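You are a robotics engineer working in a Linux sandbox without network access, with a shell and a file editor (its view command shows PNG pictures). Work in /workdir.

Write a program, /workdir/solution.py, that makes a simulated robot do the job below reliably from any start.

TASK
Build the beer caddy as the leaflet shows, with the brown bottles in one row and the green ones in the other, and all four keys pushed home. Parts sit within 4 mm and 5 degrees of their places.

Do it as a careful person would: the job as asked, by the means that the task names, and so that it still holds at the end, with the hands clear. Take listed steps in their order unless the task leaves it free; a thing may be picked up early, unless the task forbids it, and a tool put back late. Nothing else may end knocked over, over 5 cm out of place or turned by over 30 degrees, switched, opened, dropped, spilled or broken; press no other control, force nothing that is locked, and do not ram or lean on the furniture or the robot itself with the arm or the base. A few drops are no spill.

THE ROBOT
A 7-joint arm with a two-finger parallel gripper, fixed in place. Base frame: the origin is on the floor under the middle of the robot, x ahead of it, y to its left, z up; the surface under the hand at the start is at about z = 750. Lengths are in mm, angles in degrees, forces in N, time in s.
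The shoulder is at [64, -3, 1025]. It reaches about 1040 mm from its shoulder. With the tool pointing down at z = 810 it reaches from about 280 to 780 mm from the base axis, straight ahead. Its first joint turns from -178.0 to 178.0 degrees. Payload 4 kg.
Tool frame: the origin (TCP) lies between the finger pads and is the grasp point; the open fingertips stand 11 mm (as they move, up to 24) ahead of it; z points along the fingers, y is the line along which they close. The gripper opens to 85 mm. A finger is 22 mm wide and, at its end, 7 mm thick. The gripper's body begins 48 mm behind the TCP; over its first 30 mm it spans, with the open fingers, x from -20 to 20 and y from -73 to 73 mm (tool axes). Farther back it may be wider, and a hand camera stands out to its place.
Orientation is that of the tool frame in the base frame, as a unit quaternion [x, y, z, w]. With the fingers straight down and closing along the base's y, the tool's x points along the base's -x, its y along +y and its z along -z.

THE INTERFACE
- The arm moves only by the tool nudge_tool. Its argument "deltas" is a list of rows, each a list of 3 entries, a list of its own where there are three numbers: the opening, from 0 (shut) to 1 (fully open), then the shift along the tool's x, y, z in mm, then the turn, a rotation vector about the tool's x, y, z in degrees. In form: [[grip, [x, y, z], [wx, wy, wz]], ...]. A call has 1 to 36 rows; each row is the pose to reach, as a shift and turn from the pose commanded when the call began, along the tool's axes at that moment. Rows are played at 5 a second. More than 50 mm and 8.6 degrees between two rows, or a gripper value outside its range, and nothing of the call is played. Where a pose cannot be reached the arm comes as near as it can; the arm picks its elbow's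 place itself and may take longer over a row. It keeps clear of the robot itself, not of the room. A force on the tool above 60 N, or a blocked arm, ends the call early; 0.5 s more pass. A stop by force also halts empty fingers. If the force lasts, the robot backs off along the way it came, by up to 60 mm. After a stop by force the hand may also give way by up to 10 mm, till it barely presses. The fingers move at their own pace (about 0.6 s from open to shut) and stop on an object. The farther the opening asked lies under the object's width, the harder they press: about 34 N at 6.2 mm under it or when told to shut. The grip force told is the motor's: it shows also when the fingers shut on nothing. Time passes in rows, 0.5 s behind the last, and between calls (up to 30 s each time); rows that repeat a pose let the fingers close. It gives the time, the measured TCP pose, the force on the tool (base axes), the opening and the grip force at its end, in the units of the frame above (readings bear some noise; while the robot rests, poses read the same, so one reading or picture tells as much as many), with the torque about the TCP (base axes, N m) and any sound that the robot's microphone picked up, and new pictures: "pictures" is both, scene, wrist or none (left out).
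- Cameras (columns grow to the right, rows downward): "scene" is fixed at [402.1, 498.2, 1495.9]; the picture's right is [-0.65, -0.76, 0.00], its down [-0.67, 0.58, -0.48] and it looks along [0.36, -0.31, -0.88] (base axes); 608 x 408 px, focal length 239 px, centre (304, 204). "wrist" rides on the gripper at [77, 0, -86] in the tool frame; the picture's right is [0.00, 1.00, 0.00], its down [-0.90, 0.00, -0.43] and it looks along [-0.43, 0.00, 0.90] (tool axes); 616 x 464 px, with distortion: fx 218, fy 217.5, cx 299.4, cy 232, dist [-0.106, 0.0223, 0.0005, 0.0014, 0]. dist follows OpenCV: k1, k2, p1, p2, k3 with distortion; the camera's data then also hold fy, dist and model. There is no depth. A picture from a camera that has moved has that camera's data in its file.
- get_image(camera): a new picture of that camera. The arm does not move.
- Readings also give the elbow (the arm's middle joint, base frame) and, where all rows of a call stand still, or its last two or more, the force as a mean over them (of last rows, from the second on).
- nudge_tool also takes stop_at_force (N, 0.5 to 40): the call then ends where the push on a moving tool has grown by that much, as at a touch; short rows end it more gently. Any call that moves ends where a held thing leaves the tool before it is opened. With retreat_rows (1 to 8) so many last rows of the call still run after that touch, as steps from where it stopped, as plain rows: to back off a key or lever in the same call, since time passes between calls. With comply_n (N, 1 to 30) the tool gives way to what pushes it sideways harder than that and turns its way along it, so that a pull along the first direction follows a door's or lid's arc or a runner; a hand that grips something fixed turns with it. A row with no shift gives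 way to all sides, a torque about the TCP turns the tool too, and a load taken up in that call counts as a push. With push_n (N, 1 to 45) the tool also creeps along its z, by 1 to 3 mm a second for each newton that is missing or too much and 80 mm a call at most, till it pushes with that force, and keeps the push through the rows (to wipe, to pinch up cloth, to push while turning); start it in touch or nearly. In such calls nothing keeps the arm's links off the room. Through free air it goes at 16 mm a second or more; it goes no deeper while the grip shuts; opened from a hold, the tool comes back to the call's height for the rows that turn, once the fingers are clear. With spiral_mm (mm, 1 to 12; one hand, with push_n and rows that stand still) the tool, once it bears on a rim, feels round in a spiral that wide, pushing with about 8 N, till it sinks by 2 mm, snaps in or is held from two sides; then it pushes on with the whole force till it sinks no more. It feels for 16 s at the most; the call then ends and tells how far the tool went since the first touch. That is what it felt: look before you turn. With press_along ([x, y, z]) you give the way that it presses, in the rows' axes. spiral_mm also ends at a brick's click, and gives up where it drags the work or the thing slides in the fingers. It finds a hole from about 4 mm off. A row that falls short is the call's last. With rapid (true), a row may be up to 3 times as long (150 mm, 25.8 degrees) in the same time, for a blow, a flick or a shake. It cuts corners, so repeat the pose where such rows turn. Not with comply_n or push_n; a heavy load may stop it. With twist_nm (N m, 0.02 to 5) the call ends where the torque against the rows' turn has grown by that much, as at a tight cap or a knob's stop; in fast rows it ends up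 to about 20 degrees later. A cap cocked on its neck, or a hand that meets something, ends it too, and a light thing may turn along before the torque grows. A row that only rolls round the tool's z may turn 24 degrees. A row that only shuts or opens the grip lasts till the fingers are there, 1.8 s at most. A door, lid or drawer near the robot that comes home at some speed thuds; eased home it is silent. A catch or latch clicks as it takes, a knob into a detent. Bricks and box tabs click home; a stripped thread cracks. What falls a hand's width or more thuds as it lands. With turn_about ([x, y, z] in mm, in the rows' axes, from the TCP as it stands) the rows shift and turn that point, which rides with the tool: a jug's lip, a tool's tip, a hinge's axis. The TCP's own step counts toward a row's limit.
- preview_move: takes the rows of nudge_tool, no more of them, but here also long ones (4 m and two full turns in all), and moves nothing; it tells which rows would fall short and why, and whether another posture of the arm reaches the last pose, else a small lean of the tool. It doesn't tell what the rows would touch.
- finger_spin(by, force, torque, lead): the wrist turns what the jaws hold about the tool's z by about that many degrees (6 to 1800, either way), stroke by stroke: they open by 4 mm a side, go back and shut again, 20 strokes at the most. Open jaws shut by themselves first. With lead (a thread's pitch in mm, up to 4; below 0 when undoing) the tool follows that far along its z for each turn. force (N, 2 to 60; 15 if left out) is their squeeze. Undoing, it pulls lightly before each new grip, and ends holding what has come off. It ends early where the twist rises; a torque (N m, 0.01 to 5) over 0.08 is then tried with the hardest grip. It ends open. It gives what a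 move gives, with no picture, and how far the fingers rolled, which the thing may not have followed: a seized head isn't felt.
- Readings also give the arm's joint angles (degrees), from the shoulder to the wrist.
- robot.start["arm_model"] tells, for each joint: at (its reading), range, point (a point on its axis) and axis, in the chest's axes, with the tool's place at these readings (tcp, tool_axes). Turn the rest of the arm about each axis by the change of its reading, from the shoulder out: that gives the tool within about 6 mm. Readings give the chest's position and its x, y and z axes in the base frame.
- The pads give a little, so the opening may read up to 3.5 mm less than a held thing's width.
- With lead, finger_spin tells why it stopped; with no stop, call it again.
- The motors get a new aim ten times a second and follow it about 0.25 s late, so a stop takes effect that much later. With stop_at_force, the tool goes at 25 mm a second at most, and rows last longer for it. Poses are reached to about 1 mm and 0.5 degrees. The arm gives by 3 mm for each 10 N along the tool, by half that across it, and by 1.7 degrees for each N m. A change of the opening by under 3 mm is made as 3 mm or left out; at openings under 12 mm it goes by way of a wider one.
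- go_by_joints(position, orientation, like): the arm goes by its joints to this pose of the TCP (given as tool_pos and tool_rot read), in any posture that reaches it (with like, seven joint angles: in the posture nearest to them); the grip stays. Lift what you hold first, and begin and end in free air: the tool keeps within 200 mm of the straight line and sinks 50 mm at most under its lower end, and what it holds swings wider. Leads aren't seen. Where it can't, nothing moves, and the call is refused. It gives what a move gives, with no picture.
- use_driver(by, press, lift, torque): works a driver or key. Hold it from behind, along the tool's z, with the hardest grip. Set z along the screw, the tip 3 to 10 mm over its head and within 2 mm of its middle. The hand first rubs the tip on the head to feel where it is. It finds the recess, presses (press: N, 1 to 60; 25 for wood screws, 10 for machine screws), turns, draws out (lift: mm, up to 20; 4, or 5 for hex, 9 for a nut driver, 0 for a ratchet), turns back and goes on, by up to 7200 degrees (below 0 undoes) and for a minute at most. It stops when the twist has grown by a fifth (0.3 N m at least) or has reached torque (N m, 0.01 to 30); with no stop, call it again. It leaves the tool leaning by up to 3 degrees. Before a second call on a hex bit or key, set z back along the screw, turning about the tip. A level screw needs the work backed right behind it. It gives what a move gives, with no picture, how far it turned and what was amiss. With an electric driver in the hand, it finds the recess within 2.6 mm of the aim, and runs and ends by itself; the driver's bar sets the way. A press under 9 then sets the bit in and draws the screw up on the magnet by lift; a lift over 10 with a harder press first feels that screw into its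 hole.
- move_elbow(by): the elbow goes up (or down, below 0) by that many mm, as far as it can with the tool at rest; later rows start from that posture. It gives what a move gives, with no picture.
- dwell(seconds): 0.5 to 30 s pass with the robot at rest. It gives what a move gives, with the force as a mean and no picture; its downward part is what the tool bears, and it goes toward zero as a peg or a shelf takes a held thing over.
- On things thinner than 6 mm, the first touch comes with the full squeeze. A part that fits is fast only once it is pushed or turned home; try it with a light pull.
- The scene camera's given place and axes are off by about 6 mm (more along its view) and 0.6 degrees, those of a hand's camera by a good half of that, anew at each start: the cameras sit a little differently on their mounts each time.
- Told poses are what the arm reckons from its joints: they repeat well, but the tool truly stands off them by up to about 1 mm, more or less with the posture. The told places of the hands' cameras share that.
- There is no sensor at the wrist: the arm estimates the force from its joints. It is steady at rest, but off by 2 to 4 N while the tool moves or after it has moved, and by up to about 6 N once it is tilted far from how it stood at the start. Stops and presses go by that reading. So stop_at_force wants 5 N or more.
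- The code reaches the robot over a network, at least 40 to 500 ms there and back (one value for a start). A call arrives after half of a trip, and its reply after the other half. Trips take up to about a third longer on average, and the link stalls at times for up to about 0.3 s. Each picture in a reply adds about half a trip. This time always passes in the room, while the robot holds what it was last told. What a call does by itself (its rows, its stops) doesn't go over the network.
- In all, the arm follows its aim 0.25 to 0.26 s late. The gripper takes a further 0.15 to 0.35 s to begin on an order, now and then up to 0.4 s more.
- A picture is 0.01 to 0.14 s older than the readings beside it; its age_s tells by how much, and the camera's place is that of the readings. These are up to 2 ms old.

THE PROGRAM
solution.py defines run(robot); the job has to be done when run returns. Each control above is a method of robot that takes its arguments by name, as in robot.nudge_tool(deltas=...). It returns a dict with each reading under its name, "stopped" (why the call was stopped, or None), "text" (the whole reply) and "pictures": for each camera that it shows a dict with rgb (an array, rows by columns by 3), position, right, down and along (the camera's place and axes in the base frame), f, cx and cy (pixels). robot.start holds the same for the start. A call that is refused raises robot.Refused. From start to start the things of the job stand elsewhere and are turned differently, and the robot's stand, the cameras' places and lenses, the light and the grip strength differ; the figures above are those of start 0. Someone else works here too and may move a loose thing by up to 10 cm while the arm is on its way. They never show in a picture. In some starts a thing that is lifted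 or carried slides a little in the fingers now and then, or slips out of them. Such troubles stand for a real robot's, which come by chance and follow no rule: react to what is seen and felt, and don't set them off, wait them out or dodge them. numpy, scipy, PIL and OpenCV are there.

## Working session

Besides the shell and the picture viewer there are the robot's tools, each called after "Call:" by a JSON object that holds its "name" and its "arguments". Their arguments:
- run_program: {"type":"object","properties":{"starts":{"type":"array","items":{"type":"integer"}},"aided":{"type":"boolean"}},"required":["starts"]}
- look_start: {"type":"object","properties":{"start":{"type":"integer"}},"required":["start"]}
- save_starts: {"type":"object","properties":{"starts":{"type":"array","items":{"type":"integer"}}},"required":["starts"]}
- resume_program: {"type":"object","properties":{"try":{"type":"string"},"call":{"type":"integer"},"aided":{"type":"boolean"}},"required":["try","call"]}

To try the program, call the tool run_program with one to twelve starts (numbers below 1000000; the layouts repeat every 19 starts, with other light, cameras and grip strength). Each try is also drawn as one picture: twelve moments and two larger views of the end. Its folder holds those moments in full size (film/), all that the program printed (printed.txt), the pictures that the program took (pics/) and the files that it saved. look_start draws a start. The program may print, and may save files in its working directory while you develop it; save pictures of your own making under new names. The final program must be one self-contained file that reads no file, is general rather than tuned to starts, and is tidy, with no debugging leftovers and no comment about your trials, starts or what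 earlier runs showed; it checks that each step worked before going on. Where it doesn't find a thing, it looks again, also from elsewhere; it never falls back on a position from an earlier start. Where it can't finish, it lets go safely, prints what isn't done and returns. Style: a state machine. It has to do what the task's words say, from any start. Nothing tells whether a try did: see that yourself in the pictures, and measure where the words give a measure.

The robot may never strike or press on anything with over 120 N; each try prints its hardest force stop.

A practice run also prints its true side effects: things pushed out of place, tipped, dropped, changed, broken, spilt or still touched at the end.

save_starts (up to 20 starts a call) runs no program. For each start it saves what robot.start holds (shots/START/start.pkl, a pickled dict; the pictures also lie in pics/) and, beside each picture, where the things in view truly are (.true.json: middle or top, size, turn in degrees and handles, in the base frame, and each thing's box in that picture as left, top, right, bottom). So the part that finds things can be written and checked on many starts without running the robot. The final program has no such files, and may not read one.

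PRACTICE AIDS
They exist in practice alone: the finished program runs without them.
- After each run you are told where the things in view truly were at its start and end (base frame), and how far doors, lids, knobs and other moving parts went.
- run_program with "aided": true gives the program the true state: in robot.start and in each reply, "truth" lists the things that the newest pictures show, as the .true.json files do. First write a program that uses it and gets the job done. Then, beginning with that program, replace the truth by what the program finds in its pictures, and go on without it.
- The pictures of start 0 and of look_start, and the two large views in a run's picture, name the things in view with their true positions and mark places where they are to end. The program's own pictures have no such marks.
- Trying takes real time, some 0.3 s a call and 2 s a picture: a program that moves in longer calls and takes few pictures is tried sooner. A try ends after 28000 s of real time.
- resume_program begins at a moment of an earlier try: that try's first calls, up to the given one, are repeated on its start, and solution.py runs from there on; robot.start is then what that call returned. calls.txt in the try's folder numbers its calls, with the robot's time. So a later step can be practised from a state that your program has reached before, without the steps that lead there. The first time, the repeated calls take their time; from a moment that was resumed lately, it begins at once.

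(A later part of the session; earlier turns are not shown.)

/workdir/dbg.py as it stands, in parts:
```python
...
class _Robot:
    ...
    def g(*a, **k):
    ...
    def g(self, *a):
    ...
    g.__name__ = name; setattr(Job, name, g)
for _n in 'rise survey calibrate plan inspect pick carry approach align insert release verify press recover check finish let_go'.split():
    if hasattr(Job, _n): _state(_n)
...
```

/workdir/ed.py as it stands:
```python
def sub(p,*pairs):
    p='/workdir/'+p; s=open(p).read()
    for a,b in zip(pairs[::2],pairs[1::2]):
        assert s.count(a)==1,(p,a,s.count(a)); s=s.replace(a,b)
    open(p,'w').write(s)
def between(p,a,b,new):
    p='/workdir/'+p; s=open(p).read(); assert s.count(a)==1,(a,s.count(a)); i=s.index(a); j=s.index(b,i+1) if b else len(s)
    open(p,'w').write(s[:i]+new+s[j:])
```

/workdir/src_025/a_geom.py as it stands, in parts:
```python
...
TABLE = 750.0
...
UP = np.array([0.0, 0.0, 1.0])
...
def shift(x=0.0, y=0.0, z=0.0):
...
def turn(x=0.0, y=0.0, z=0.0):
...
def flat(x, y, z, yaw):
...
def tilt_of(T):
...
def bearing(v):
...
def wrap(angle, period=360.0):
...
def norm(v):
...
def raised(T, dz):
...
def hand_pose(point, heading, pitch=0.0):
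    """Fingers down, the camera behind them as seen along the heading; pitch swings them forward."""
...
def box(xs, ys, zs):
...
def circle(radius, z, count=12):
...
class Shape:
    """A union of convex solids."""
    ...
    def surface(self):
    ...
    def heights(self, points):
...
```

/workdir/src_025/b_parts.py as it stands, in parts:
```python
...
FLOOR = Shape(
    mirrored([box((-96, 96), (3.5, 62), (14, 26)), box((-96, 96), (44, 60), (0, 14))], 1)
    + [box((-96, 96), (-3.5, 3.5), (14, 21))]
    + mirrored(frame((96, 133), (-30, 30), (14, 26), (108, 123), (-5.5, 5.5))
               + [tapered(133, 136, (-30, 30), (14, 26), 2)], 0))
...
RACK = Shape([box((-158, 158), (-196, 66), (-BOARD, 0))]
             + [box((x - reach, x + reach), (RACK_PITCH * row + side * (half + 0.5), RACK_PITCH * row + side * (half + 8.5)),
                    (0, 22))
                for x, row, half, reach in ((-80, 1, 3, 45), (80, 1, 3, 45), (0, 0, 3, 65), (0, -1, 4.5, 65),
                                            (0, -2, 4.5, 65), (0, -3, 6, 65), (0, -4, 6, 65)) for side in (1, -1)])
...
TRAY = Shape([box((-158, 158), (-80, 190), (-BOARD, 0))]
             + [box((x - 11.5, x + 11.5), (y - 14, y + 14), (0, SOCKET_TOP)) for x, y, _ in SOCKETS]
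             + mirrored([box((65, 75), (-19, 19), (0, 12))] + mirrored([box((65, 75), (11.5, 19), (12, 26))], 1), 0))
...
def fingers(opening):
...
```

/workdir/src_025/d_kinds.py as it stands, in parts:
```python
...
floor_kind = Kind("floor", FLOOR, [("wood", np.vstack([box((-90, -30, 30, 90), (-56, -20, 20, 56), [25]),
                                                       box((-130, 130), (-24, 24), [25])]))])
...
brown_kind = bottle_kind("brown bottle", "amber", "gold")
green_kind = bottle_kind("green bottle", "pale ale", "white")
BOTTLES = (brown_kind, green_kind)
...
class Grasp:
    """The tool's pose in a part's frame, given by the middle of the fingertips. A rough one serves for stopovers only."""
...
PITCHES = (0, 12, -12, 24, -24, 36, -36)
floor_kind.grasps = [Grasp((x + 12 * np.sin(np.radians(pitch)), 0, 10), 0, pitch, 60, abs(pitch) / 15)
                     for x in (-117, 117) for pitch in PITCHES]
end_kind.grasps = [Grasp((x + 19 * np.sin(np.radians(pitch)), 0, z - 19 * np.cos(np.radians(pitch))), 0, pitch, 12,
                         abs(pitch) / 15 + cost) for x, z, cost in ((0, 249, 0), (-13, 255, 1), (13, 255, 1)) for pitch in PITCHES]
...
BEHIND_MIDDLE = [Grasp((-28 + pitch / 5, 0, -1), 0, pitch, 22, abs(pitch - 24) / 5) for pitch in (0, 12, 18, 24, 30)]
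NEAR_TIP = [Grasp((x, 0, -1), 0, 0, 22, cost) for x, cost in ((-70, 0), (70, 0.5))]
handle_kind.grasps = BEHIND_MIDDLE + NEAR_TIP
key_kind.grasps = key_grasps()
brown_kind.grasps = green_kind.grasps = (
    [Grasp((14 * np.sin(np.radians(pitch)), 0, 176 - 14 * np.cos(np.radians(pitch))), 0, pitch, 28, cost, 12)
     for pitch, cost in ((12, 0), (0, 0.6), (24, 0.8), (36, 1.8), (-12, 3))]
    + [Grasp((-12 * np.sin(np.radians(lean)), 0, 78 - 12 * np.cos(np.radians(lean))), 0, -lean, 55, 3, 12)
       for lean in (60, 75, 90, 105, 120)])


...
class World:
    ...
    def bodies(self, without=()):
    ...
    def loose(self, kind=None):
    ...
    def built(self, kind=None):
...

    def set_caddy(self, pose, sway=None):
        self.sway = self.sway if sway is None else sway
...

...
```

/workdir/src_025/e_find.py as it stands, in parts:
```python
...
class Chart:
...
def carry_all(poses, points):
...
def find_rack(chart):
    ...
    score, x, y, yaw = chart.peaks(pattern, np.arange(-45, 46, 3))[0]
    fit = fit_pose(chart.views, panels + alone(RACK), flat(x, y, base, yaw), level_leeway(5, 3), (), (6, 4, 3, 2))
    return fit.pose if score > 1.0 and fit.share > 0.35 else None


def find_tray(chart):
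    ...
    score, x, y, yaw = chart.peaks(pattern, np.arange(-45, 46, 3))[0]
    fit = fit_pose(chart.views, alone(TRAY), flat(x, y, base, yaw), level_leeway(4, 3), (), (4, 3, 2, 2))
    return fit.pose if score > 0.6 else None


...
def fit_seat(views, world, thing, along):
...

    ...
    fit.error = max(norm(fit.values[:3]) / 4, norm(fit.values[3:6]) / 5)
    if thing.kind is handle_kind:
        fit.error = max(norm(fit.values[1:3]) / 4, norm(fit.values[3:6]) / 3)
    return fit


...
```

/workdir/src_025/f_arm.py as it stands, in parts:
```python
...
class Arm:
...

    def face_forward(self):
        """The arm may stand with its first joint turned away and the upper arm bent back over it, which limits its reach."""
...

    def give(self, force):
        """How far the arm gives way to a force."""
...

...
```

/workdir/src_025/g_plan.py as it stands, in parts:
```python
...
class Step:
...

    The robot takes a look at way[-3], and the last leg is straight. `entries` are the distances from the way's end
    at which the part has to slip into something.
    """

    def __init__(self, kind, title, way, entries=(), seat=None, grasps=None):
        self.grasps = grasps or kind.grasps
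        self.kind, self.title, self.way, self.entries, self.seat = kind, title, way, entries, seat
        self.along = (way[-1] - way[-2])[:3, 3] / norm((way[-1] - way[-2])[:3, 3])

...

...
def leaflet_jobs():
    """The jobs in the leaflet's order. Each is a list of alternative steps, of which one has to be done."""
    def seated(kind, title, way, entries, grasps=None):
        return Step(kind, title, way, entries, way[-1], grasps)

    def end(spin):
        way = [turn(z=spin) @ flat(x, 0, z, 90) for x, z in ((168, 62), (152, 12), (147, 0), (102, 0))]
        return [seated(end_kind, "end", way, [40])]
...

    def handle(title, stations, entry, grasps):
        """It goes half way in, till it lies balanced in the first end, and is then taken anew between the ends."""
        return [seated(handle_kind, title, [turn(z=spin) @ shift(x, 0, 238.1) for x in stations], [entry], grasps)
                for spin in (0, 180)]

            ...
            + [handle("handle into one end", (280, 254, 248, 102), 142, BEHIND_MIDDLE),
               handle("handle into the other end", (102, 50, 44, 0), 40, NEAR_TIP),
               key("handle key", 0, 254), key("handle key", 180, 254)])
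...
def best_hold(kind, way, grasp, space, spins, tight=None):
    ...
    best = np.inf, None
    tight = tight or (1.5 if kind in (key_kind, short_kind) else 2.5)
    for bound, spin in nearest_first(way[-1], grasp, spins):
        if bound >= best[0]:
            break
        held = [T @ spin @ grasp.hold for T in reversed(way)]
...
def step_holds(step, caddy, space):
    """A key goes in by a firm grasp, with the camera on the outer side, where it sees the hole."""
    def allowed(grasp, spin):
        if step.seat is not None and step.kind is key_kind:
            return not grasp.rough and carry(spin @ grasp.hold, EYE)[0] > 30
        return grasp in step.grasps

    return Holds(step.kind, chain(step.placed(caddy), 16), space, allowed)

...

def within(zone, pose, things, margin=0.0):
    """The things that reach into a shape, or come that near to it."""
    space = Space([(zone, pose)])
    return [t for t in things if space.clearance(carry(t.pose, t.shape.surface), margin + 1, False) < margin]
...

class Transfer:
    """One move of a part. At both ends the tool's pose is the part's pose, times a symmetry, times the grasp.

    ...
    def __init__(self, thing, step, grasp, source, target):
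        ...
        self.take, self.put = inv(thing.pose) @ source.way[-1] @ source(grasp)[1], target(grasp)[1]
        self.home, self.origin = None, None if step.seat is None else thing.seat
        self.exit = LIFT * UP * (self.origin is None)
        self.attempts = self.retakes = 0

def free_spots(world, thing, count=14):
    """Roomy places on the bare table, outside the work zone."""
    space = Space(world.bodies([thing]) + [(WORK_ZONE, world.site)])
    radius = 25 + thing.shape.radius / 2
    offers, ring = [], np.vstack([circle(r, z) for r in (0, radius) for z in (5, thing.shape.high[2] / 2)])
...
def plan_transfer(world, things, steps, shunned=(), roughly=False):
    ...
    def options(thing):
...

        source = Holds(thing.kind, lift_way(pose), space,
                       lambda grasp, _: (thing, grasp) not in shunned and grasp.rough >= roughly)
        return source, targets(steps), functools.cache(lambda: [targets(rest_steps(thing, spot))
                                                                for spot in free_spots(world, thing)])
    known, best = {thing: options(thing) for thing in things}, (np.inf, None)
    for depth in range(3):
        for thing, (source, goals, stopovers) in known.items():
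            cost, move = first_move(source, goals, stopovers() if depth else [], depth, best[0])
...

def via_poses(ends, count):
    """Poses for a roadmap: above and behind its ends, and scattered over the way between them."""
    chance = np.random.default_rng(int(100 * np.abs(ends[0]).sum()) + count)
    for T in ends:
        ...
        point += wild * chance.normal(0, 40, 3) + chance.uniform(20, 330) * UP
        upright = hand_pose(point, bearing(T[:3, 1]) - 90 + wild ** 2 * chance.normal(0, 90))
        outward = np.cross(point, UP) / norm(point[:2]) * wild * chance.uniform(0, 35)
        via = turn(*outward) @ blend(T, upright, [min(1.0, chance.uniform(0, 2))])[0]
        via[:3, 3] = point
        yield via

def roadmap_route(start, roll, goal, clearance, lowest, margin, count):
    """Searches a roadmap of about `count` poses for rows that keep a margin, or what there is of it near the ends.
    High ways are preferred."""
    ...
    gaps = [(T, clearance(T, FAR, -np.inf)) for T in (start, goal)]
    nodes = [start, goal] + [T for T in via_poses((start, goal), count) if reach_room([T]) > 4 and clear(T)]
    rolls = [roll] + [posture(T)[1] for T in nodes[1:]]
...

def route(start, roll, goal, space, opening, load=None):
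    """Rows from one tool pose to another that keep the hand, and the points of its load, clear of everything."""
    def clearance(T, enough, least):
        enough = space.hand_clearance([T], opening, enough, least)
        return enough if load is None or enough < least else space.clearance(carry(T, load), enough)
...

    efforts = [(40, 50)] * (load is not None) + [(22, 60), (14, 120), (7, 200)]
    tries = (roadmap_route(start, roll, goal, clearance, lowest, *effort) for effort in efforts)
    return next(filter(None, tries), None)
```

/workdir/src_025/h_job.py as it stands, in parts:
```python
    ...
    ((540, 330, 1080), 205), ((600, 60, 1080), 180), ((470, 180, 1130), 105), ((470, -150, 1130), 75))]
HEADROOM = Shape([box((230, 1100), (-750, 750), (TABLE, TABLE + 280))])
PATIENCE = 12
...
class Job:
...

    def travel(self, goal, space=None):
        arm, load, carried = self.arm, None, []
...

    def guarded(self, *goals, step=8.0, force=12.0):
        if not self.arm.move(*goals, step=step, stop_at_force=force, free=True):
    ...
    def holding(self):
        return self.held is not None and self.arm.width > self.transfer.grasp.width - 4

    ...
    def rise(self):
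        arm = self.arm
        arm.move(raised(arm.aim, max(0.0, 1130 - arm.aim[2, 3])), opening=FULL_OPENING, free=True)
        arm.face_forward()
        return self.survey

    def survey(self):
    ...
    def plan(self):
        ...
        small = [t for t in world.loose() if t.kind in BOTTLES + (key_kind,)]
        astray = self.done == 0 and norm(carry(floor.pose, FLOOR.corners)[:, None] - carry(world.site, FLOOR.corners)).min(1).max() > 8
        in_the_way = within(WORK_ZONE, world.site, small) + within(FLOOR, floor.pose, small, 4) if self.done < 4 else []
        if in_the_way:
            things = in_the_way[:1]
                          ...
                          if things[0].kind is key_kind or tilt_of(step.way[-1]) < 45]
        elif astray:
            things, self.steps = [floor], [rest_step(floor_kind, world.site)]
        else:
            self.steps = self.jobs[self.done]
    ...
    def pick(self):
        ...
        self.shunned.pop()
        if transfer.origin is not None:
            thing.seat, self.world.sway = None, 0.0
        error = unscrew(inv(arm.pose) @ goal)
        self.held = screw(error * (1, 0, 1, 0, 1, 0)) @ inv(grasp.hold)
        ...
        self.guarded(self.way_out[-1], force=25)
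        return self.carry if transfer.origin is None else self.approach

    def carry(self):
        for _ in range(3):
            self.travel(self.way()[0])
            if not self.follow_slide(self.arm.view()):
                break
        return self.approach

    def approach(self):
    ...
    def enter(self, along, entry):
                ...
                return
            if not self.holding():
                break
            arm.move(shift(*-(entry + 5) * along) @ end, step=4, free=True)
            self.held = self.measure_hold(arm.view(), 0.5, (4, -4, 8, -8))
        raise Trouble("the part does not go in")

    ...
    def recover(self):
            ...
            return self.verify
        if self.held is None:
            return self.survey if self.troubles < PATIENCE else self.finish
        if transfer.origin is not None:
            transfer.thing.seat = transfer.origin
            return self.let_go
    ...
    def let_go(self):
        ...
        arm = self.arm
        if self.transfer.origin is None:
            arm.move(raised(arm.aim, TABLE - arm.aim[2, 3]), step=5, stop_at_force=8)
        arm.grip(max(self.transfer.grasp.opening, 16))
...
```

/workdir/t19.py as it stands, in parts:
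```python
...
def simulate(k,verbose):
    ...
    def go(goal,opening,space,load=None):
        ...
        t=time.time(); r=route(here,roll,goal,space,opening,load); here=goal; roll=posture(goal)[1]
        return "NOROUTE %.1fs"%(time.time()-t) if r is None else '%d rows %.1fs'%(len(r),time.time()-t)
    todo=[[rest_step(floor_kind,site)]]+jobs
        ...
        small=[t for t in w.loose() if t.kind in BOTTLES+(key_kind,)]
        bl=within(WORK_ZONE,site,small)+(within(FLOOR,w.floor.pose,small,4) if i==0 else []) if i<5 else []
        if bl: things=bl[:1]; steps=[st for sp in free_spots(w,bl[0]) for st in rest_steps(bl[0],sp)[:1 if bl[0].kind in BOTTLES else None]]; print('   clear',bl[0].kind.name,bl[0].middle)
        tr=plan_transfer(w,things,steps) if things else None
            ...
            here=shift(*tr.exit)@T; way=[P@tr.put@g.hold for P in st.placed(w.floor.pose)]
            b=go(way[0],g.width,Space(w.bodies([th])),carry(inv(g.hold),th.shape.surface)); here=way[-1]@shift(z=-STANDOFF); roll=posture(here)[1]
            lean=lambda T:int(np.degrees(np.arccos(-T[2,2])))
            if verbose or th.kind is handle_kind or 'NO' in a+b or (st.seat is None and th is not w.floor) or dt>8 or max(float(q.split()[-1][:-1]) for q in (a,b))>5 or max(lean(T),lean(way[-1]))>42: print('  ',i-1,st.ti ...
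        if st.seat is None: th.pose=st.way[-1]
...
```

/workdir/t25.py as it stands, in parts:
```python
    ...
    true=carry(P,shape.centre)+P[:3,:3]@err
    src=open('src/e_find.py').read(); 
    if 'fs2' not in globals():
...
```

```bash
cd /workdir; cat > /tmp/e.py <<'E'
exec(open('/workdir/ed.py').read())
sub('src/d_kinds.py',
'''floor_kind.grasps = [Grasp((x + 12 * np.sin(np.radians(pitch)), 0, 10), 0, pitch, 60, abs(pitch) / 15)
                     for x in (-117, 117) for pitch in PITCHES]
''','''floor_kind.grasps = [Grasp((x + 12 * way * np.sin(np.radians(pitch)), 0, 10), 90 - 90 * way, pitch, 60, abs(pitch) / 15)
                     for x in (-117, 117) for way in (1, -1) for pitch in PITCHES]
''',
'NEAR_TIP = [Grasp((x, 0, -1), 0, 0, 22, cost) for x, cost in ((-70, 0), (70, 0.5))]',
'NEAR_TIP = [Grasp((-70, 0, -1), heading, 0, 22, cost) for heading, cost in ((0, 0), (180, 0.5))]',
'''    def set_caddy(self''','''    def astray(self):
        """Whether the bare floor has yet to be taken to the site."""
        corners = carry(self.floor.pose, FLOOR.corners)
        return len(self.built()) == 1 and norm(corners[:, None] - carry(self.site, FLOOR.corners)).min(1).max() > 10

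    def set_caddy(self''')
sub('src/e_find.py',
'''    fit = fit_pose(chart.views, panels + alone(RACK), flat(x, y, base, yaw), level_leeway(5, 3), (), (6, 4, 3, 2))
''','''    fit = max((fit_pose(chart.views, panels + alone(RACK), flat(x, y, base, yaw) @ shift(y=across), level_leeway(5, 3), (),
                        (6, 4, 3, 2)) for across in (0, 5, -5, 10, -10)), key=lambda fit: fit.merit)
''',
'''    fit = fit_pose(chart.views, alone(TRAY), flat(x, y, base, yaw), level_leeway(4, 3), (), (4, 3, 2, 2))
''','''    fit = max((fit_pose(chart.views, alone(TRAY), flat(x + dx, y + dy, base, yaw), level_leeway(4, 3), (), (4, 3, 2, 2))
               for dx, dy in ((0, 0), (5, 0), (-5, 0), (0, 5), (0, -5))), key=lambda fit: fit.merit)
''')
between('src/f_arm.py','    def face_forward(self):','    def give(self','''    def twisted(self):
        """Whether the upper arm is bent back over the first joint, or the wrist is flipped; both limit the reach."""
        angles = self.reply["joint angles"]
        return abs(wrap(angles[0] - joint_angles(self.pose)[0][0])) > 75 or angles[5] < 0

    def untwist(self, height):
        goal = hand_pose((*self.aim[:2, 3] * 480 / norm(self.aim[:2, 3]), height), bearing(self.aim[:3, 3]) - 90)
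        self.read(self.robot.go_by_joints(position=goal[:3, 3].tolist(), like=joint_angles(goal)[0].tolist(),
                                          orientation=Rotation.from_matrix(goal[:3, :3]).as_quat().tolist()))
        self.forget_aim()

''')
sub('src/g_plan.py',
'''    at which the part has to slip into something.
    """

    def __init__(self, kind, title, way, entries=(), seat=None, grasps=None):
        self.grasps = grasps or kind.grasps
''','''    at which the part has to slip into something. A joined way begins where the part is.
    """

    def __init__(self, kind, title, way, entries=(), seat=None, grasps=None, joined=False):
        self.grasps, self.joined = grasps or kind.grasps, joined
''',
'''    def seated(kind, title, way, entries, grasps=None):
        return Step(kind, title, way, entries, way[-1], grasps)
''','''    def seated(kind, title, way, entries, *more):
        return Step(kind, title, way, entries, way[-1], *more)
''',
'((168, 62), (152, 12), (147, 0), (102, 0))','((158, 62), (150, 12), (147, 0), (102, 0))',
'''    def handle(title, stations, entry, grasps):''','''    def handle(title, stations, entry, *more):''',
'[entry], grasps)\n','[entry], *more)\n',
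'(102, 50, 44, 0), 40, NEAR_TIP)','(102, 50, 44, 0), 40, NEAR_TIP, True)',
'''        return grasp in step.grasps

''','''        return grasp in step.grasps and (spin is step.kind.symmetries[0] or not step.joined)

''',
'''class Transfer:
''','''def floor_slides(world):
    """Steps that take the floor to the site just over the table, as it may tip in the fingers. Returns those with
    the fewest small things in their way, and the things in the way of the first."""
    floor, offers = world.floor, []
    small = [t for t in world.loose() if t.kind in BOTTLES + (key_kind,)]
    space = Space(world.bodies([floor] + small))
    for site in (world.site @ spin for spin in floor_kind.symmetries):
        for x, y, share in [(0, 0, 0.5)] + [*box((0, -35, 35), (0, -20, 20), (0, 1))]:
            middle = shift(x, y) @ blend(floor.pose, site, [share])[0]
            turns = [shift(*(middle - T)[:3, 3]) @ T for T in (floor.pose, site)] * bool(share != 0.5)
            way = [raised(T, 5) for T in chain([floor.pose, *turns, site], 15)]
            swept = carry_all(np.array(way), FLOOR.surface[::3])
            gaps = [space.clearance(points, 9, False) for points in swept]
            if min(gaps) >= min(gaps[0], gaps[-1], 6) - 1 and on_bare_table(world, np.array(way)[:, :3, 3]):
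                touched = [t for t in small if Space([(t.shape, t.pose)]).clearance(swept.reshape(-1, 3), 9, False) < 8]
                step = Step(floor_kind, "slide the floor", [floor.pose] + way + [raised(site, 4.9), site], joined=True)
                offers.append((len(touched), len(way) - min(gaps), step, touched))
    offers.sort(key=lambda offer: offer[:2])
    return [step for count, _, step, _ in offers[:4] if count == offers[0][0]], offers[0][3] if offers else []


class Transfer:
''',
'''        self.home, self.origin = None, None if step.seat is None else thing.seat
        self.exit = LIFT * UP * (self.origin is None)
''','''        self.home, self.origin, self.exit = None, thing.seat, LIFT * UP * (not step.joined)
''',
'''    space = Space(world.bodies([thing]) + [(WORK_ZONE, world.site)])
''','''    space = Space(world.bodies([thing]) + [(WORK_ZONE, world.site)] + [(TURNING_ROOM, world.site)] * world.astray())
''',
'''

def within(''','''
TURNING_ROOM = Shape([np.vstack([circle(150, 0), circle(150, 30)])])


def within(''',
'''        source = Holds(thing.kind, lift_way(pose), space,
                       lambda grasp, _: (thing, grasp) not in shunned and grasp.rough >= roughly)
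''','''        def allowed(grasp, spin):
            return (thing, grasp) not in shunned and grasp.rough >= roughly and (
                spin is thing.kind.symmetries[0] or not steps[0].joined)

        source = Holds(thing.kind, lift_way(pose), space, allowed)
''',
'''    for depth in range(3):
''','''    for depth in range(1 if steps[0].joined else 3):
''',
'''    tight = tight or (1.5 if kind in (key_kind, short_kind) else 2.5)
''','''    tight = tight or (1.5 if kind in (key_kind, short_kind) else 2.5)
    if grasp in BY_THE_NECK and tilt_of(way[-1]) > 30:
        return best
''',
'''def via_poses(ends, count):
    """Poses for a roadmap: above and behind its ends, and scattered over the way between them."""
''','''def via_poses(ends, count, steady):
    """Poses for a roadmap: above and behind its ends, and scattered over the way between them. Steady ones hardly
    lean otherwise than the ends do, so that a load hangs still."""
''',
'''        upright = hand_pose(point, bearing(T[:3, 1]) - 90 + wild ** 2 * chance.normal(0, 90))
        outward = np.cross(point, UP) / norm(point[:2]) * wild * chance.uniform(0, 35)
        via = turn(*outward) @ blend(T, upright, [min(1.0, chance.uniform(0, 2))])[0]
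''','''        heading = wild ** 2 * chance.normal(0, 90)
        toward = turn(z=heading) @ other if steady else hand_pose(point, bearing(T[:3, 1]) - 90 + heading)
        outward = np.cross(point, UP) / norm(point[:2]) * wild * chance.uniform(0, 8 if steady else 35)
        via = turn(*outward) @ blend(T, toward, [np.clip(chance.uniform(-steady, 2), 0, 1)])[0]
''',
'margin, count):\n    """Searches','margin, count, steady):\n    """Searches',
'via_poses((start, goal), count)','via_poses((start, goal), count, steady)',
'''def route(start, roll, goal, space, opening, load=None):
    """Rows from one tool pose to another that keep the hand, and the points of its load, clear of everything."""
''','''def route(start, roll, goal, space, opening, load=None):
    """Rows from one tool pose to another that keep the hand, and the points of its load, clear of everything.
    They come in two stages: a brisk one, and the last one down among the things."""
''',
'''    efforts = [(40, 50)] * (load is not None) + [(22, 60), (14, 120), (7, 200)]
    tries = (roadmap_route(start, roll, goal, clearance, lowest, *effort) for effort in efforts)
    return next(filter(None, tries), None)
''','''    bulky = load is not None and np.ptp(load, axis=0).max() > 100
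    efforts = [(40, 50, True), (22, 60, True), (14, 120, True)] if bulky else [(22, 60, False)]
    for effort in efforts + [(14, 120, False), (7, 200, False)]:
        rows = roadmap_route(start, roll, goal, clearance, lowest, *effort)
        if rows:
            high = [index + 1 for index, T in enumerate(rows) if lowest(T) > TABLE + (290 if bulky else 215)]
            return rows[:max(high, default=0)], rows[max(high, default=0):]
    return None
''')
sub('src/d_kinds.py',
'''brown_kind.grasps = green_kind.grasps = (
    [Grasp((14 * np.sin(np.radians(pitch)), 0, 176 - 14 * np.cos(np.radians(pitch))), 0, pitch, 28, cost, 12)
     for pitch, cost in ((12, 0), (0, 0.6), (24, 0.8), (36, 1.8), (-12, 3))]
    + [Grasp((-12 * np.sin(np.radians(lean)), 0, 78 - 12 * np.cos(np.radians(lean))), 0, -lean, 55, 3, 12)
       for lean in (60, 75, 90, 105, 120)])
''','''BY_THE_NECK = [Grasp((14 * np.sin(np.radians(pitch)), 0, 176 - 14 * np.cos(np.radians(pitch))), 0, pitch, 28, cost, 12)
               for pitch, cost in ((12, 0), (0, 0.6), (24, 0.8), (36, 1.8), (-12, 3))]
brown_kind.grasps = green_kind.grasps = BY_THE_NECK + [
    Grasp((-12 * np.sin(np.radians(lean)), 0, 78 - 12 * np.cos(np.radians(lean))), 0, -lean, 55, 3, 12)
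    for lean in (60, 75, 90, 105, 120)]
''')
between('src/h_job.py','    def travel(self','    def guarded(','''    def stages(self, goal, space=None):
        """A free way to a pose: rows, each lot with its options."""
        arm, load, carried = self.arm, None, []
        if self.held is not None:
            carried = [self.transfer.thing]
            load = carry(self.held, carried[0].shape.surface)
        self.way_out = []
        found = route(arm.aim, arm.roll, goal, space or Space(self.world.bodies(carried)), int(round(arm.width)), load)
        if found is None:
            raise Trouble("there is no free way")
        return [(rows, options) for rows, options in zip(found, ({}, {"stop_at_force": 20})) if rows]

    def drive(self, rows, options):
        for lot in np.array_split(rows, len(rows) // 20 + 1):
            if not self.arm.play([*lot, lot[-1]], free=True, **options):
                raise Trouble("the arm was stopped on its way")
            self.arm.lift_elbow()

    def travel(self, goal, space=None):
        for stage in self.stages(goal, space):
            self.drive(*stage)

''')
sub('src/h_job.py',
'self.arm.width > self.transfer.grasp.width - 4','self.arm.width > 2',
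'''        arm = self.arm
        arm.move(raised(arm.aim, max(0.0, 1130 - arm.aim[2, 3])), opening=FULL_OPENING, free=True)
        arm.face_forward()
        return self.survey
''','''        """Brings the arm into its usual posture, high over the table."""
        arm = self.arm
        if self.world.floor is None or arm.twisted():
            arm.move(raised(arm.aim, max(0.0, LOOKOUT - arm.aim[2, 3])), stop_at_force=15, free=True)
        if arm.twisted():
            arm.untwist(LOOKOUT)
        return self.survey
''',
'HEADROOM =','LOOKOUT = 1130.0\nHEADROOM =',
'''        astray = self.done == 0 and norm(carry(floor.pose, FLOOR.corners)[:, None] - carry(world.site, FLOOR.corners)).min(1).max() > 8
        in_the_way = within(WORK_ZONE, world.site, small) + within(FLOOR, floor.pose, small, 4) if self.done < 4 else []
''','''        slides, in_the_way = floor_slides(world) if world.astray() else ([], [])
        in_the_way += within(WORK_ZONE, world.site, small) if self.done < 4 else []
''',
'''        elif astray:
            things, self.steps = [floor], [rest_step(floor_kind, world.site)]
''','''        elif slides:
            things, self.steps = [floor], slides
''',
'''        if transfer.origin is not None:
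            thing.seat, self.world.sway = None, 0.0
''','''        if thing.kind is handle_kind:
            thing.seat, self.world.sway = None, 0.0
''',
'''        return self.carry if transfer.origin is None else self.approach

    def carry(self):
        for _ in range(3):
            self.travel(self.way()[0])
            if not self.follow_slide(self.arm.view()):
                break
        return self.approach
''','''        return self.approach if transfer.step.joined else self.carry

    def carry(self):
        """Looks after each stage of the way whether the part has slid, and if so plans the rest anew."""
        if self.transfer.attempts:
            self.follow_slide(self.arm.view())
        stages = self.stages(self.way()[0])
        for _ in range(5):
            self.drive(*stages.pop(0))
            if not (stages and self.transfer.thing.kind is key_kind) and self.follow_slide(self.arm.view()):
                stages = self.stages(self.way()[0])
            if not stages:
                break
        return self.approach
''',
'''        if self.held is None:
            return self.survey if self.troubles < PATIENCE else self.finish
        if transfer.origin is not None:
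''','''        if not self.holding():
            self.held = None
            return self.rise if self.troubles < PATIENCE else self.finish
        if transfer.step.joined:
''',
'''        if self.transfer.origin is None:
            arm.move(''','''        if not self.transfer.step.joined:
            arm.move(''',
'''        return self.survey if self.troubles < PATIENCE else self.finish

    def finish''','''        return self.rise if self.troubles < PATIENCE else self.finish

    def finish''')
sub('dbg.py','verify press recover','verify straighten press recover')
E
python3 /tmp/e.py; ./mk.sh
python3 - <<'E'
exec(open('/workdir/ed.py').read())
sub('t19.py',"else '%d rows %.1fs'%(len(r),time.time()-t)","else '%d+%d rows %.1fs'%(len(r[0]),len(r[1]),time.time()-t)",
"        bl=within(WORK_ZONE,site,small)+(within(FLOOR,w.floor.pose,small,4) if i==0 else []) if i<5 else []\n",
"        bl=within(WORK_ZONE,site,small) if i<5 else []\n        if i==0:\n            steps,tch=floor_slides(w); bl=tch+bl; todo[0]=steps; print('   slides',[len(s.way) for s in steps],len(tch),'%.1fs'%(time.time()-t0))\n",
"b=go(way[0],g.width","b='0s' if st.joined else go(way[0],g.width",
"or th.kind is handle_kind or 'NO'","or th.kind is floor_kind or 'NO'")
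E
(python3 t19.py 0 0 1 2 3 4 5 6 7 8 9 > /tmp/a1.txt 2>&1 & python3 t19.py 0 10 11 12 13 14 15 16 17 18 > /tmp/a2.txt 2>&1; wait) ; cat /tmp/a1.txt /tmp/a2.txt | cut -c1-150
```

```text
2238 solution.py
== 0 site (520, 99, 80) 6s
   slides [11, 14, 14, 15] 0 0.4s
   -1 slide the floor tilt 0 g 21 lean 0 0 plan 0.5s 20+5 rows 0.1s | 0s -> 0 [520. 100.]
   2 set down the key tilt 0 g 128 lean 0 0 plan 13.0s 31+5 rows 0.1s | 38+6 rows 0.1s -> 0 [ 380. -475.]
   3 set down the key tilt 0 g 128 lean 0 0 plan 10.6s 0+15 rows 0.1s | 38+6 rows 0.1s -> 0 [ 380. -475.]
   11 brown bottle tilt 0 g 2 lean 24 24 plan 0.3s 35+0 rows 0.2s | 0+64 rows 14.4s -> 0 [ 0. 33.]
   13 green bottle tilt 0 g 2 lean 24 24 plan 0.3s 19+0 rows 0.1s | 58+6 rows 6.8s -> 0 [-66. -33.]
== 1 site (420, 10, 90) 5s
   slides [12, 20, 20, 20] 0 0.4s
   -1 slide the floor tilt 0 g 0 lean 0 0 plan 0.7s 13+5 rows 0.1s | 0s -> 0 [420.  11.]
   3 set down the key tilt 0 g 6 lean 15 15 plan 12.5s 0+16 rows 0.1s | 36+6 rows 0.1s -> 0 [330. 575.]
   18 set down the key tilt 90 g 25 lean 19 70 plan 9.2s 19+8 rows 0.1s | 0+33 rows 0.2s -> 0 [580. 125.]
== 2 site (445, -50, 90) 7s
   slides [11, 17, 17, 18] 0 0.3s
   -1 slide the floor tilt 0 g 21 lean 0 0 plan 0.5s 22+5 rows 0.1s | 0s -> 0 [445. -51.]
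   2 set down the key tilt 0 g 2 lean 0 0 plan 8.4s 18+5 rows 0.1s | 31+6 rows 0.1s -> 0 [330. 550.]
   3 set down the key tilt 0 g 2 lean 0 0 plan 10.5s 33+5 rows 0.1s | 36+6 rows 0.1s -> 0 [330. 550.]
   11 set down the brown bottle tilt 90 g 8 lean 17 14 plan 2.4s 26+6 rows 0.1s | 20+8 rows 0.1s -> 90 [ 611. -219.]
   11 set down the brown bottle tilt 90 g 5 lean 30 59 plan 1.8s 0+10 rows 0.1s | 27+8 rows 0.1s -> 0 [380. 500.]
   18 set down the key tilt 90 g 138 lean 58 32 plan 7.6s 8+9 rows 0.1s | 51+6 rows 0.2s -> 0 [330. 550.]
== 3 site (545, 17, 80) 3s
   slides [14, 18, 20, 20] 0 0.3s
Traceback (most recent call last):
  File "/workdir/t19.py", line 38, in <module>
    for k in map(int,sys.argv[2:]): simulate(k,int(sys.argv[1]))
                                    ~~~~~~~~^^^^^^^^^^^^^^^^^^^^
  File "/workdir/t19.py", line 22, in simulate
    if bl: things=bl[:1]; steps=[st for sp in free_spots(w,bl[0]) for st in rest_steps(bl[0],sp)[:1 if bl[0].kind in BOTTLES else None]]; print('   cl
                                              ~~~~~~~~~~^^^^^^^^^
  File "<string>", line 1560, in free_spots
TypeError: can't multiply sequence by non-int of type 'numpy.bool'
== 10 site (520, -96, 90) 7s
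   slides [15, 16, 26, 26] 1 0.5s
Traceback (most recent call last):
  File "/workdir/t19.py", line 38, in <module>
    for k in map(int,sys.argv[2:]): simulate(k,int(sys.argv[1]))
                                    ~~~~~~~~^^^^^^^^^^^^^^^^^^^^
  File "/workdir/t19.py", line 22, in simulate
    if bl: things=bl[:1]; steps=[st for sp in free_spots(w,bl[0]) for st in rest_steps(bl[0],sp)[:1 if bl[0].kind in BOTTLES else None]]; print('   cl
                                              ~~~~~~~~~~^^^^^^^^^
  File "<string>", line 1560, in free_spots
TypeError: can't multiply sequence by non-int of type 'numpy.bool'
```

```bash
cd /workdir; python3 - <<'E'
exec(open('/workdir/ed.py').read())
sub('src/d_kinds.py','''        corners = carry(self.floor.pose, FLOOR.corners)
        return len(self.built()) == 1 and norm(corners[:, None] - carry(self.site, FLOOR.corners)).min(1).max() > 10
''','''        apart = norm(carry(self.floor.pose, FLOOR.corners)[:, None] - carry(self.site, FLOOR.corners)).min(1).max()
        return len(self.built()) == 1 and bool(apart > 10)
''')
E
(python3 t19.py 0 3 4 5 6 7 8 9 > /tmp/a1.txt 2>&1 & python3 t19.py 0 10 11 12 13 14 15 16 17 18 > /tmp/a2.txt 2>&1; wait) ; cat /tmp/a1.txt /tmp/a2.txt | grep -v "set down the key" | cut -c1-130
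```

```text
== 3 site (545, 17, 80) 3s
   slides [14, 18, 20, 20] 0 0.4s
   clear key [483.37 160.9  757.  ]
   slides [14, 18, 20, 20] 0 0.4s
   -1 slide the floor tilt 0 g 21 lean 0 0 plan 0.6s 36+5 rows 0.1s | 0s -> 0 [545.  17.]
   14 green bottle tilt 0 g 2 lean 24 24 plan 0.2s 40+0 rows 0.1s | 58+4 rows 7.1s -> 0 [  0. -33.]
== 4 site (420, -90, 90) 6s
   slides [12, 13, 13, 13] 0 0.5s
   -1 slide the floor tilt 0 g 0 lean 0 0 plan 0.7s 5+5 rows 0.1s | 0s -> 0 [420. -90.]
== 5 site (445, -49, 90) 7s
   slides [13, 18, 21, 21] 0 0.4s
   -1 slide the floor tilt 0 g 0 lean 0 0 plan 0.5s 15+5 rows 0.1s | 0s -> 0 [445. -49.]
== 6 site (470, -101, 90) 6s
   slides [12, 18, 18, 18] 0 0.2s
   -1 slide the floor tilt 0 g 21 lean 0 0 plan 0.4s 21+5 rows 0.1s | 0s -> 0 [ 470. -101.]
== 7 site (495, -42, 90) 4s
   slides [14, 18, 22, 22] 0 0.5s
   clear brown bottle [450.58 157.22 853.5 ]
   -1 set down the brown bottle tilt 0 g 0 lean 11 11 plan 0.7s 11+0 rows 0.1s | 18+9 rows 0.1s -> 0 [430. 500.]
   slides [14, 18, 22, 22] 0 0.5s
   -1 slide the floor tilt 0 g 21 lean 0 0 plan 0.6s 20+7 rows 0.1s | 0s -> 0 [495. -42.]
   1 end tilt 0 g 2 lean 12 12 plan 0.1s 19+0 rows 0.1s | 37+10 rows 8.5s -> 0 [-102.    0.]
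   3 floor key tilt 90 g 16 lean 49 40 plan 1.5s 0+16 rows 0.2s | 26+8 rows 0.2s -> 0 [-115.    0.]
   11 brown bottle tilt 0 g 0 lean 11 11 plan 0.2s 43+0 rows 0.1s | 0+68 rows 12.5s -> 0 [ 0. 33.]
   18 handle key NO PLAN 0s []
== 8 site (495, -40, 90) 3s
   slides [15, 16, 19, 19] 0 0.3s
   clear key [598.95 129.89 757.  ]
   slides [15, 16, 19, 19] 0 0.3s
   -1 slide the floor tilt 0 g 0 lean 0 0 plan 0.4s 27+5 rows 0.1s | 0s -> 0 [495. -40.]
   3 floor key tilt 90 g 12 lean 58 32 plan 0.7s 36+7 rows 0.1s | 33+6 rows 0.1s -> 0 [-115.    0.]
   17 handle key tilt 90 g 12 lean 58 32 plan 0.6s 0+15 rows 0.1s | 25+0 rows 0.1s -> 0 [115.   0.]
== 9 site (445, 44, 90) 5s
   slides [12, 18, 18, 18] 0 0.4s
   -1 slide the floor tilt 0 g 0 lean 0 0 plan 0.5s 13+5 rows 0.1s | 0s -> 0 [445.  44.]
== 10 site (520, -96, 90) 7s
   slides [15, 16, 26, 26] 1 0.4s
   clear green bottle [286.74 -37.63 787.39]
   -1 set down the green bottle tilt 82 g 5 lean 26 59 plan 1.0s 9+5 rows 0.1s | 23+8 rows 0.1s -> 0 [705. 300.]
   slides [15, 16, 26, 26] 0 0.3s
   -1 slide the floor tilt 0 g 21 lean 0 0 plan 0.6s 22+6 rows 0.1s | 0s -> 0 [520. -97.]
   14 green bottle tilt 0 g 2 lean 24 24 plan 0.3s 19+2 rows 0.1s | 60+8 rows 10.8s -> 0 [  0. -33.]
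== 11 site (420, -93, 90) 5s
   slides [15, 16, 21, 21] 0 0.4s
   -1 slide the floor tilt 0 g 21 lean 0 0 plan 0.7s 18+5 rows 0.1s | 0s -> 0 [420. -94.]
   18 handle key tilt 90 g 21 lean 40 49 plan 0.7s 39+7 rows 0.1s | 50+0 rows 0.1s -> 0 [-115.    0.]
== 12 site (520, -48, 90) 7s
   slides [16, 16, 21, 21] 0 0.4s
   -1 slide the floor tilt 0 g 21 lean 0 0 plan 0.6s 18+6 rows 0.1s | 0s -> 0 [520. -49.]
   18 handle key tilt 90 g 16 lean 49 40 plan 0.6s 0+13 rows 0.1s | 25+0 rows 0.1s -> 0 [-115.    0.]
== 13 site (445, 93, 90) 4s
   slides [14, 18, 23, 23] 0 0.3s
   -1 slide the floor tilt 0 g 21 lean 0 0 plan 0.3s 19+5 rows 0.1s | 0s -> 0 [445.  93.]
   11 brown bottle tilt 0 g 2 lean 24 24 plan 0.2s 20+0 rows 0.1s | 77+5 rows 10.3s -> 0 [ 0. 33.]
   14 green bottle tilt 0 g 3 lean 36 36 plan 0.1s 43+2 rows 0.8s | 71+4 rows 11.3s -> 0 [  0. -33.]
   18 handle key tilt 104 g 23 lean 44 59 plan 0.6s 13+10 rows 0.1s | 31+0 rows 0.1s -> 0 [-115.    0.]
== 14 site (520, 4, 90) 4s
   slides [6, 8, 8, 9] 0 0.3s
   -1 slide the floor tilt 0 g 14 lean 0 0 plan 0.6s 11+5 rows 0.1s | 0s -> 0 [520.   5.]
   17 handle key tilt 90 g 16 lean 49 40 plan 1.0s 36+6 rows 0.2s | 43+0 rows 0.2s -> 0 [115.   0.]
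== 15 site (445, 57, 90) 5s
   slides [14, 18, 18, 18] 0 0.4s
   -1 slide the floor tilt 0 g 0 lean 0 0 plan 0.5s 15+5 rows 0.1s | 0s -> 0 [445.  57.]
   18 handle key tilt 90 g 12 lean 58 32 plan 0.8s 0+20 rows 0.1s | 23+0 rows 0.2s -> 0 [-115.    0.]
== 16 site (495, -31, 90) 3s
   slides [13, 19, 22, 22] 0 0.4s
   clear key [535.34 155.78 780.  ]
   slides [13, 19, 22, 22] 0 0.3s
   -1 slide the floor tilt 0 g 21 lean 0 0 plan 0.4s 50+6 rows 0.1s | 0s -> 0 [495. -31.]
   11 brown bottle tilt 0 g 0 lean 11 11 plan 0.2s 46+0 rows 0.1s | 69+4 rows 5.2s -> 0 [ 0. 33.]
   18 handle key tilt 90 g 16 lean 50 40 plan 0.4s 0+19 rows 0.1s | 29+0 rows 0.1s -> 0 [-115.    0.]
== 17 site (445, -97, 90) 6s
   slides [16, 16, 19, 19] 0 0.3s
   -1 slide the floor tilt 0 g 21 lean 0 0 plan 0.5s 17+5 rows 0.1s | 0s -> 0 [445. -97.]
== 18 site (495, 48, 90) 4s
   slides [26] 1 0.5s
   clear key [516.23 195.74 761.  ]
   slides [26] 0 0.4s
   clear key [592.14 197.54 757.  ]
   slides [14, 17, 17, 17] 0 0.5s
   -1 slide the floor tilt 0 g 14 lean 0 0 plan 0.8s 29+5 rows 0.1s | 0s -> 0 [495.  48.]
```

```bash
cd /workdir; python3 - <<'E'
exec(open('/workdir/ed.py').read())
sub('src/g_plan.py','''            high = [index + 1 for index, T in enumerate(rows) if lowest(T) > TABLE + (290 if bulky else 215)]
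            return rows[:max(high, default=0)], rows[max(high, default=0):]
''','''            heights = np.array([lowest(T) for T in [start] + rows])
            last_high = np.flatnonzero(heights > min(TABLE + (290 if bulky else 215), heights.max() - 10))[-1]
            return rows[:last_high], rows[last_high:]
''')
E
cat > t31.py <<'E'
src=open('t19.py').read().split("for k in map")[0]
exec(src)
_r=roadmap_route
def roadmap_route(start,roll,goal,cl,lo,m,c,st):
    t=time.time(); r=_r(start,roll,goal,cl,lo,m,c,st)
    if st or (m,c)!=(22,60): print('      effort',m,c,st,'%.1fs'%(time.time()-t),None if r is None else ('tilt range %.0f'%max(np.degrees(np.arccos(np.clip(T[2,:3]@start[2,:3],-1,1))) for T in r),'top %.0f'%(max(map(lo,r))-750)))
    return r
for k in map(int,sys.argv[1:]): simulate(k,1)
E
(python3 t31.py 0 > /tmp/a1.txt 2>&1 & python3 t31.py 13 > /tmp/a2.txt 2>&1; wait) ; cat /tmp/a1.txt /tmp/a2.txt | grep -v " key" | cut -c1-130
```

```text
== 0 site (520, 99, 80) 5s
   slides [11, 14, 14, 15] 0 0.4s
   -1 slide the floor tilt 0 g 21 lean 0 0 plan 0.5s 20+5 rows 0.1s | 0s -> 0 [520. 100.]
      effort 40 50 True 0.1s ('tilt range 4', 'top 203')
   0 end tilt 0 g 0 lean 0 0 plan 0.0s 30+0 rows 0.2s | 8+28 rows 0.1s -> 0 [102.   0.]
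      effort 40 50 True 0.1s ('tilt range 6', 'top 205')
   1 end tilt 0 g 0 lean 0 0 plan 0.0s 26+0 rows 0.1s | 16+5 rows 0.1s -> 0 [-102.    0.]
      effort 40 50 True 0.1s ('tilt range 0', 'top 333')
   4 side tilt 0 g 0 lean 0 0 plan 0.2s 23+4 rows 0.1s | 22+5 rows 0.1s -> 0 [ 0. 68.]
      effort 40 50 True 0.1s ('tilt range 1', 'top 340')
   5 side tilt 0 g 0 lean 0 0 plan 0.0s 31+4 rows 0.1s | 23+5 rows 0.1s -> 0 [  0. -68.]
      effort 40 50 True 0.1s ('tilt range 0', 'top 333')
   6 long divider tilt 0 g 7 lean 0 0 plan 0.1s 29+5 rows 0.1s | 24+2 rows 0.1s -> 0 [0. 0.]
      effort 40 50 True 0.1s ('tilt range 1', 'top 331')
   7 short divider tilt 0 g 0 lean 0 2 plan 0.2s 27+5 rows 0.1s | 16+4 rows 0.1s -> 2 [34.  0.]
      effort 40 50 True 0.1s ('tilt range 3', 'top 316')
   8 short divider tilt 0 g 0 lean 0 2 plan 0.1s 31+5 rows 0.2s | 13+4 rows 0.1s -> 2 [-34.   0.]
      effort 40 50 True 2.3s ('tilt range 3', 'top 305')
   9 brown bottle tilt 0 g 0 lean 11 11 plan 0.3s 66+0 rows 0.1s | 56+3 rows 2.3s -> 0 [66. 33.]
      effort 40 50 True 0.1s ('tilt range 3', 'top 285')
   10 brown bottle tilt 0 g 0 lean 11 11 plan 0.3s 48+0 rows 0.2s | 17+6 rows 0.1s -> 0 [-66.  33.]
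      effort 40 50 True 2.1s None
      effort 22 60 True 2.6s None
      effort 14 120 True 5.4s None
      effort 14 120 False 2.3s ('tilt range 31', 'top 284')
   11 brown bottle tilt 0 g 2 lean 24 24 plan 0.3s 35+0 rows 0.2s | 54+10 rows 12.5s -> 0 [ 0. 33.]
      effort 40 50 True 1.1s None
      effort 22 60 True 1.2s ('tilt range 1', 'top 347')
   12 green bottle tilt 0 g 0 lean 11 11 plan 0.4s 20+0 rows 0.1s | 57+4 rows 2.3s -> 0 [ 66. -33.]
      effort 40 50 True 0.6s None
      effort 22 60 True 1.3s None
      effort 14 120 True 5.4s None
      effort 14 120 False 0.9s ('tilt range 32', 'top 300')
   13 green bottle tilt 0 g 2 lean 24 24 plan 0.3s 19+0 rows 0.1s | 58+6 rows 8.2s -> 0 [-66. -33.]
      effort 40 50 True 0.1s ('tilt range 3', 'top 321')
   14 green bottle tilt 0 g 3 lean 36 36 plan 0.1s 20+2 rows 0.1s | 26+3 rows 0.1s -> 0 [  0. -33.]
      effort 40 50 True 0.3s ('tilt range 1', 'top 345')
   15 handle into one end tilt 0 g 3 lean 24 24 plan 0.1s 15+6 rows 0.1s | 47+3 rows 0.3s -> 0 [-102.    0.]
   16 handle into the other end tilt 0 g 5 lean 0 0 plan 0.0s 27+0 rows 0.1s | 0s -> 0 [0. 0.]
== 13 site (445, 93, 90) 5s
   slides [14, 18, 23, 23] 0 0.6s
   -1 slide the floor tilt 0 g 21 lean 0 0 plan 0.9s 19+5 rows 0.1s | 0s -> 0 [445.  93.]
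      effort 40 50 True 0.2s ('tilt range 7', 'top 227')
   0 end tilt 0 g 0 lean 0 0 plan 0.0s 52+0 rows 0.1s | 33+5 rows 0.2s -> 0 [102.   0.]
      effort 40 50 True 0.2s ('tilt range 2', 'top 218')
   1 end tilt 0 g 0 lean 0 0 plan 0.0s 36+0 rows 0.1s | 30+5 rows 0.2s -> 0 [-102.    0.]
      effort 40 50 True 0.1s ('tilt range 1', 'top 334')
   4 side tilt 0 g 0 lean 0 0 plan 0.2s 24+4 rows 0.1s | 23+5 rows 0.1s -> 0 [ 0. 68.]
      effort 40 50 True 0.1s ('tilt range 6', 'top 315')
   5 side tilt 0 g 0 lean 0 0 plan 0.0s 29+4 rows 0.1s | 21+5 rows 0.1s -> 0 [  0. -68.]
      effort 40 50 True 0.1s ('tilt range 1', 'top 325')
   6 long divider tilt 0 g 7 lean 0 0 plan 0.1s 26+5 rows 0.1s | 19+2 rows 0.1s -> 0 [0. 0.]
      effort 40 50 True 0.1s ('tilt range 1', 'top 339')
   7 short divider tilt 0 g 0 lean 0 2 plan 0.1s 28+5 rows 0.1s | 14+5 rows 0.1s -> 2 [34.  0.]
      effort 40 50 True 0.2s ('tilt range 2', 'top 343')
   8 short divider tilt 0 g 0 lean 0 2 plan 0.0s 28+5 rows 0.1s | 15+4 rows 0.2s -> 2 [-34.   0.]
      effort 40 50 True 2.1s ('tilt range 3', 'top 355')
   9 brown bottle tilt 0 g 0 lean 11 11 plan 0.3s 56+0 rows 0.1s | 64+3 rows 2.1s -> 0 [66. 33.]
      effort 40 50 True 0.1s ('tilt range 2', 'top 309')
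   10 brown bottle tilt 0 g 0 lean 11 11 plan 0.3s 48+0 rows 0.1s | 20+3 rows 0.1s -> 0 [-66.  33.]
      effort 40 50 True 2.1s None
      effort 22 60 True 2.5s None
      effort 14 120 True 5.0s None
      effort 14 120 False 3.1s ('tilt range 23', 'top 308')
   11 brown bottle tilt 0 g 2 lean 24 24 plan 0.3s 20+0 rows 0.1s | 77+5 rows 12.8s -> 0 [ 0. 33.]
      effort 40 50 True 1.6s ('tilt range 3', 'top 331')
   12 green bottle tilt 0 g 0 lean 11 11 plan 0.5s 55+0 rows 0.1s | 63+3 rows 1.6s -> 0 [ 66. -33.]
      effort 40 50 True 1.2s None
      effort 22 60 True 1.0s ('tilt range 6', 'top 302')
   13 green bottle tilt 0 g 0 lean 11 12 plan 0.3s 16+0 rows 0.1s | 61+3 rows 2.3s -> 0 [-66. -33.]
      effort 40 50 True 2.0s None
      effort 22 60 True 2.7s None
      effort 14 120 True 5.4s None
      effort 14 120 False 1.6s ('tilt range 58', 'top 363')
   14 green bottle tilt 0 g 3 lean 36 36 plan 0.1s 43+2 rows 0.8s | 71+4 rows 11.6s -> 0 [  0. -33.]
      effort 40 50 True 0.2s ('tilt range 0', 'top 345')
   15 handle into one end tilt 0 g 3 lean 24 24 plan 0.1s 12+6 rows 0.1s | 44+3 rows 0.2s -> 0 [-102.    0.]
   16 handle into the other end tilt 0 g 5 lean 0 0 plan 0.0s 27+0 rows 0.1s | 0s -> 0 [0. 0.]
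      effort 14 120 False 0.3s ('tilt range 15', 'top 283')
```

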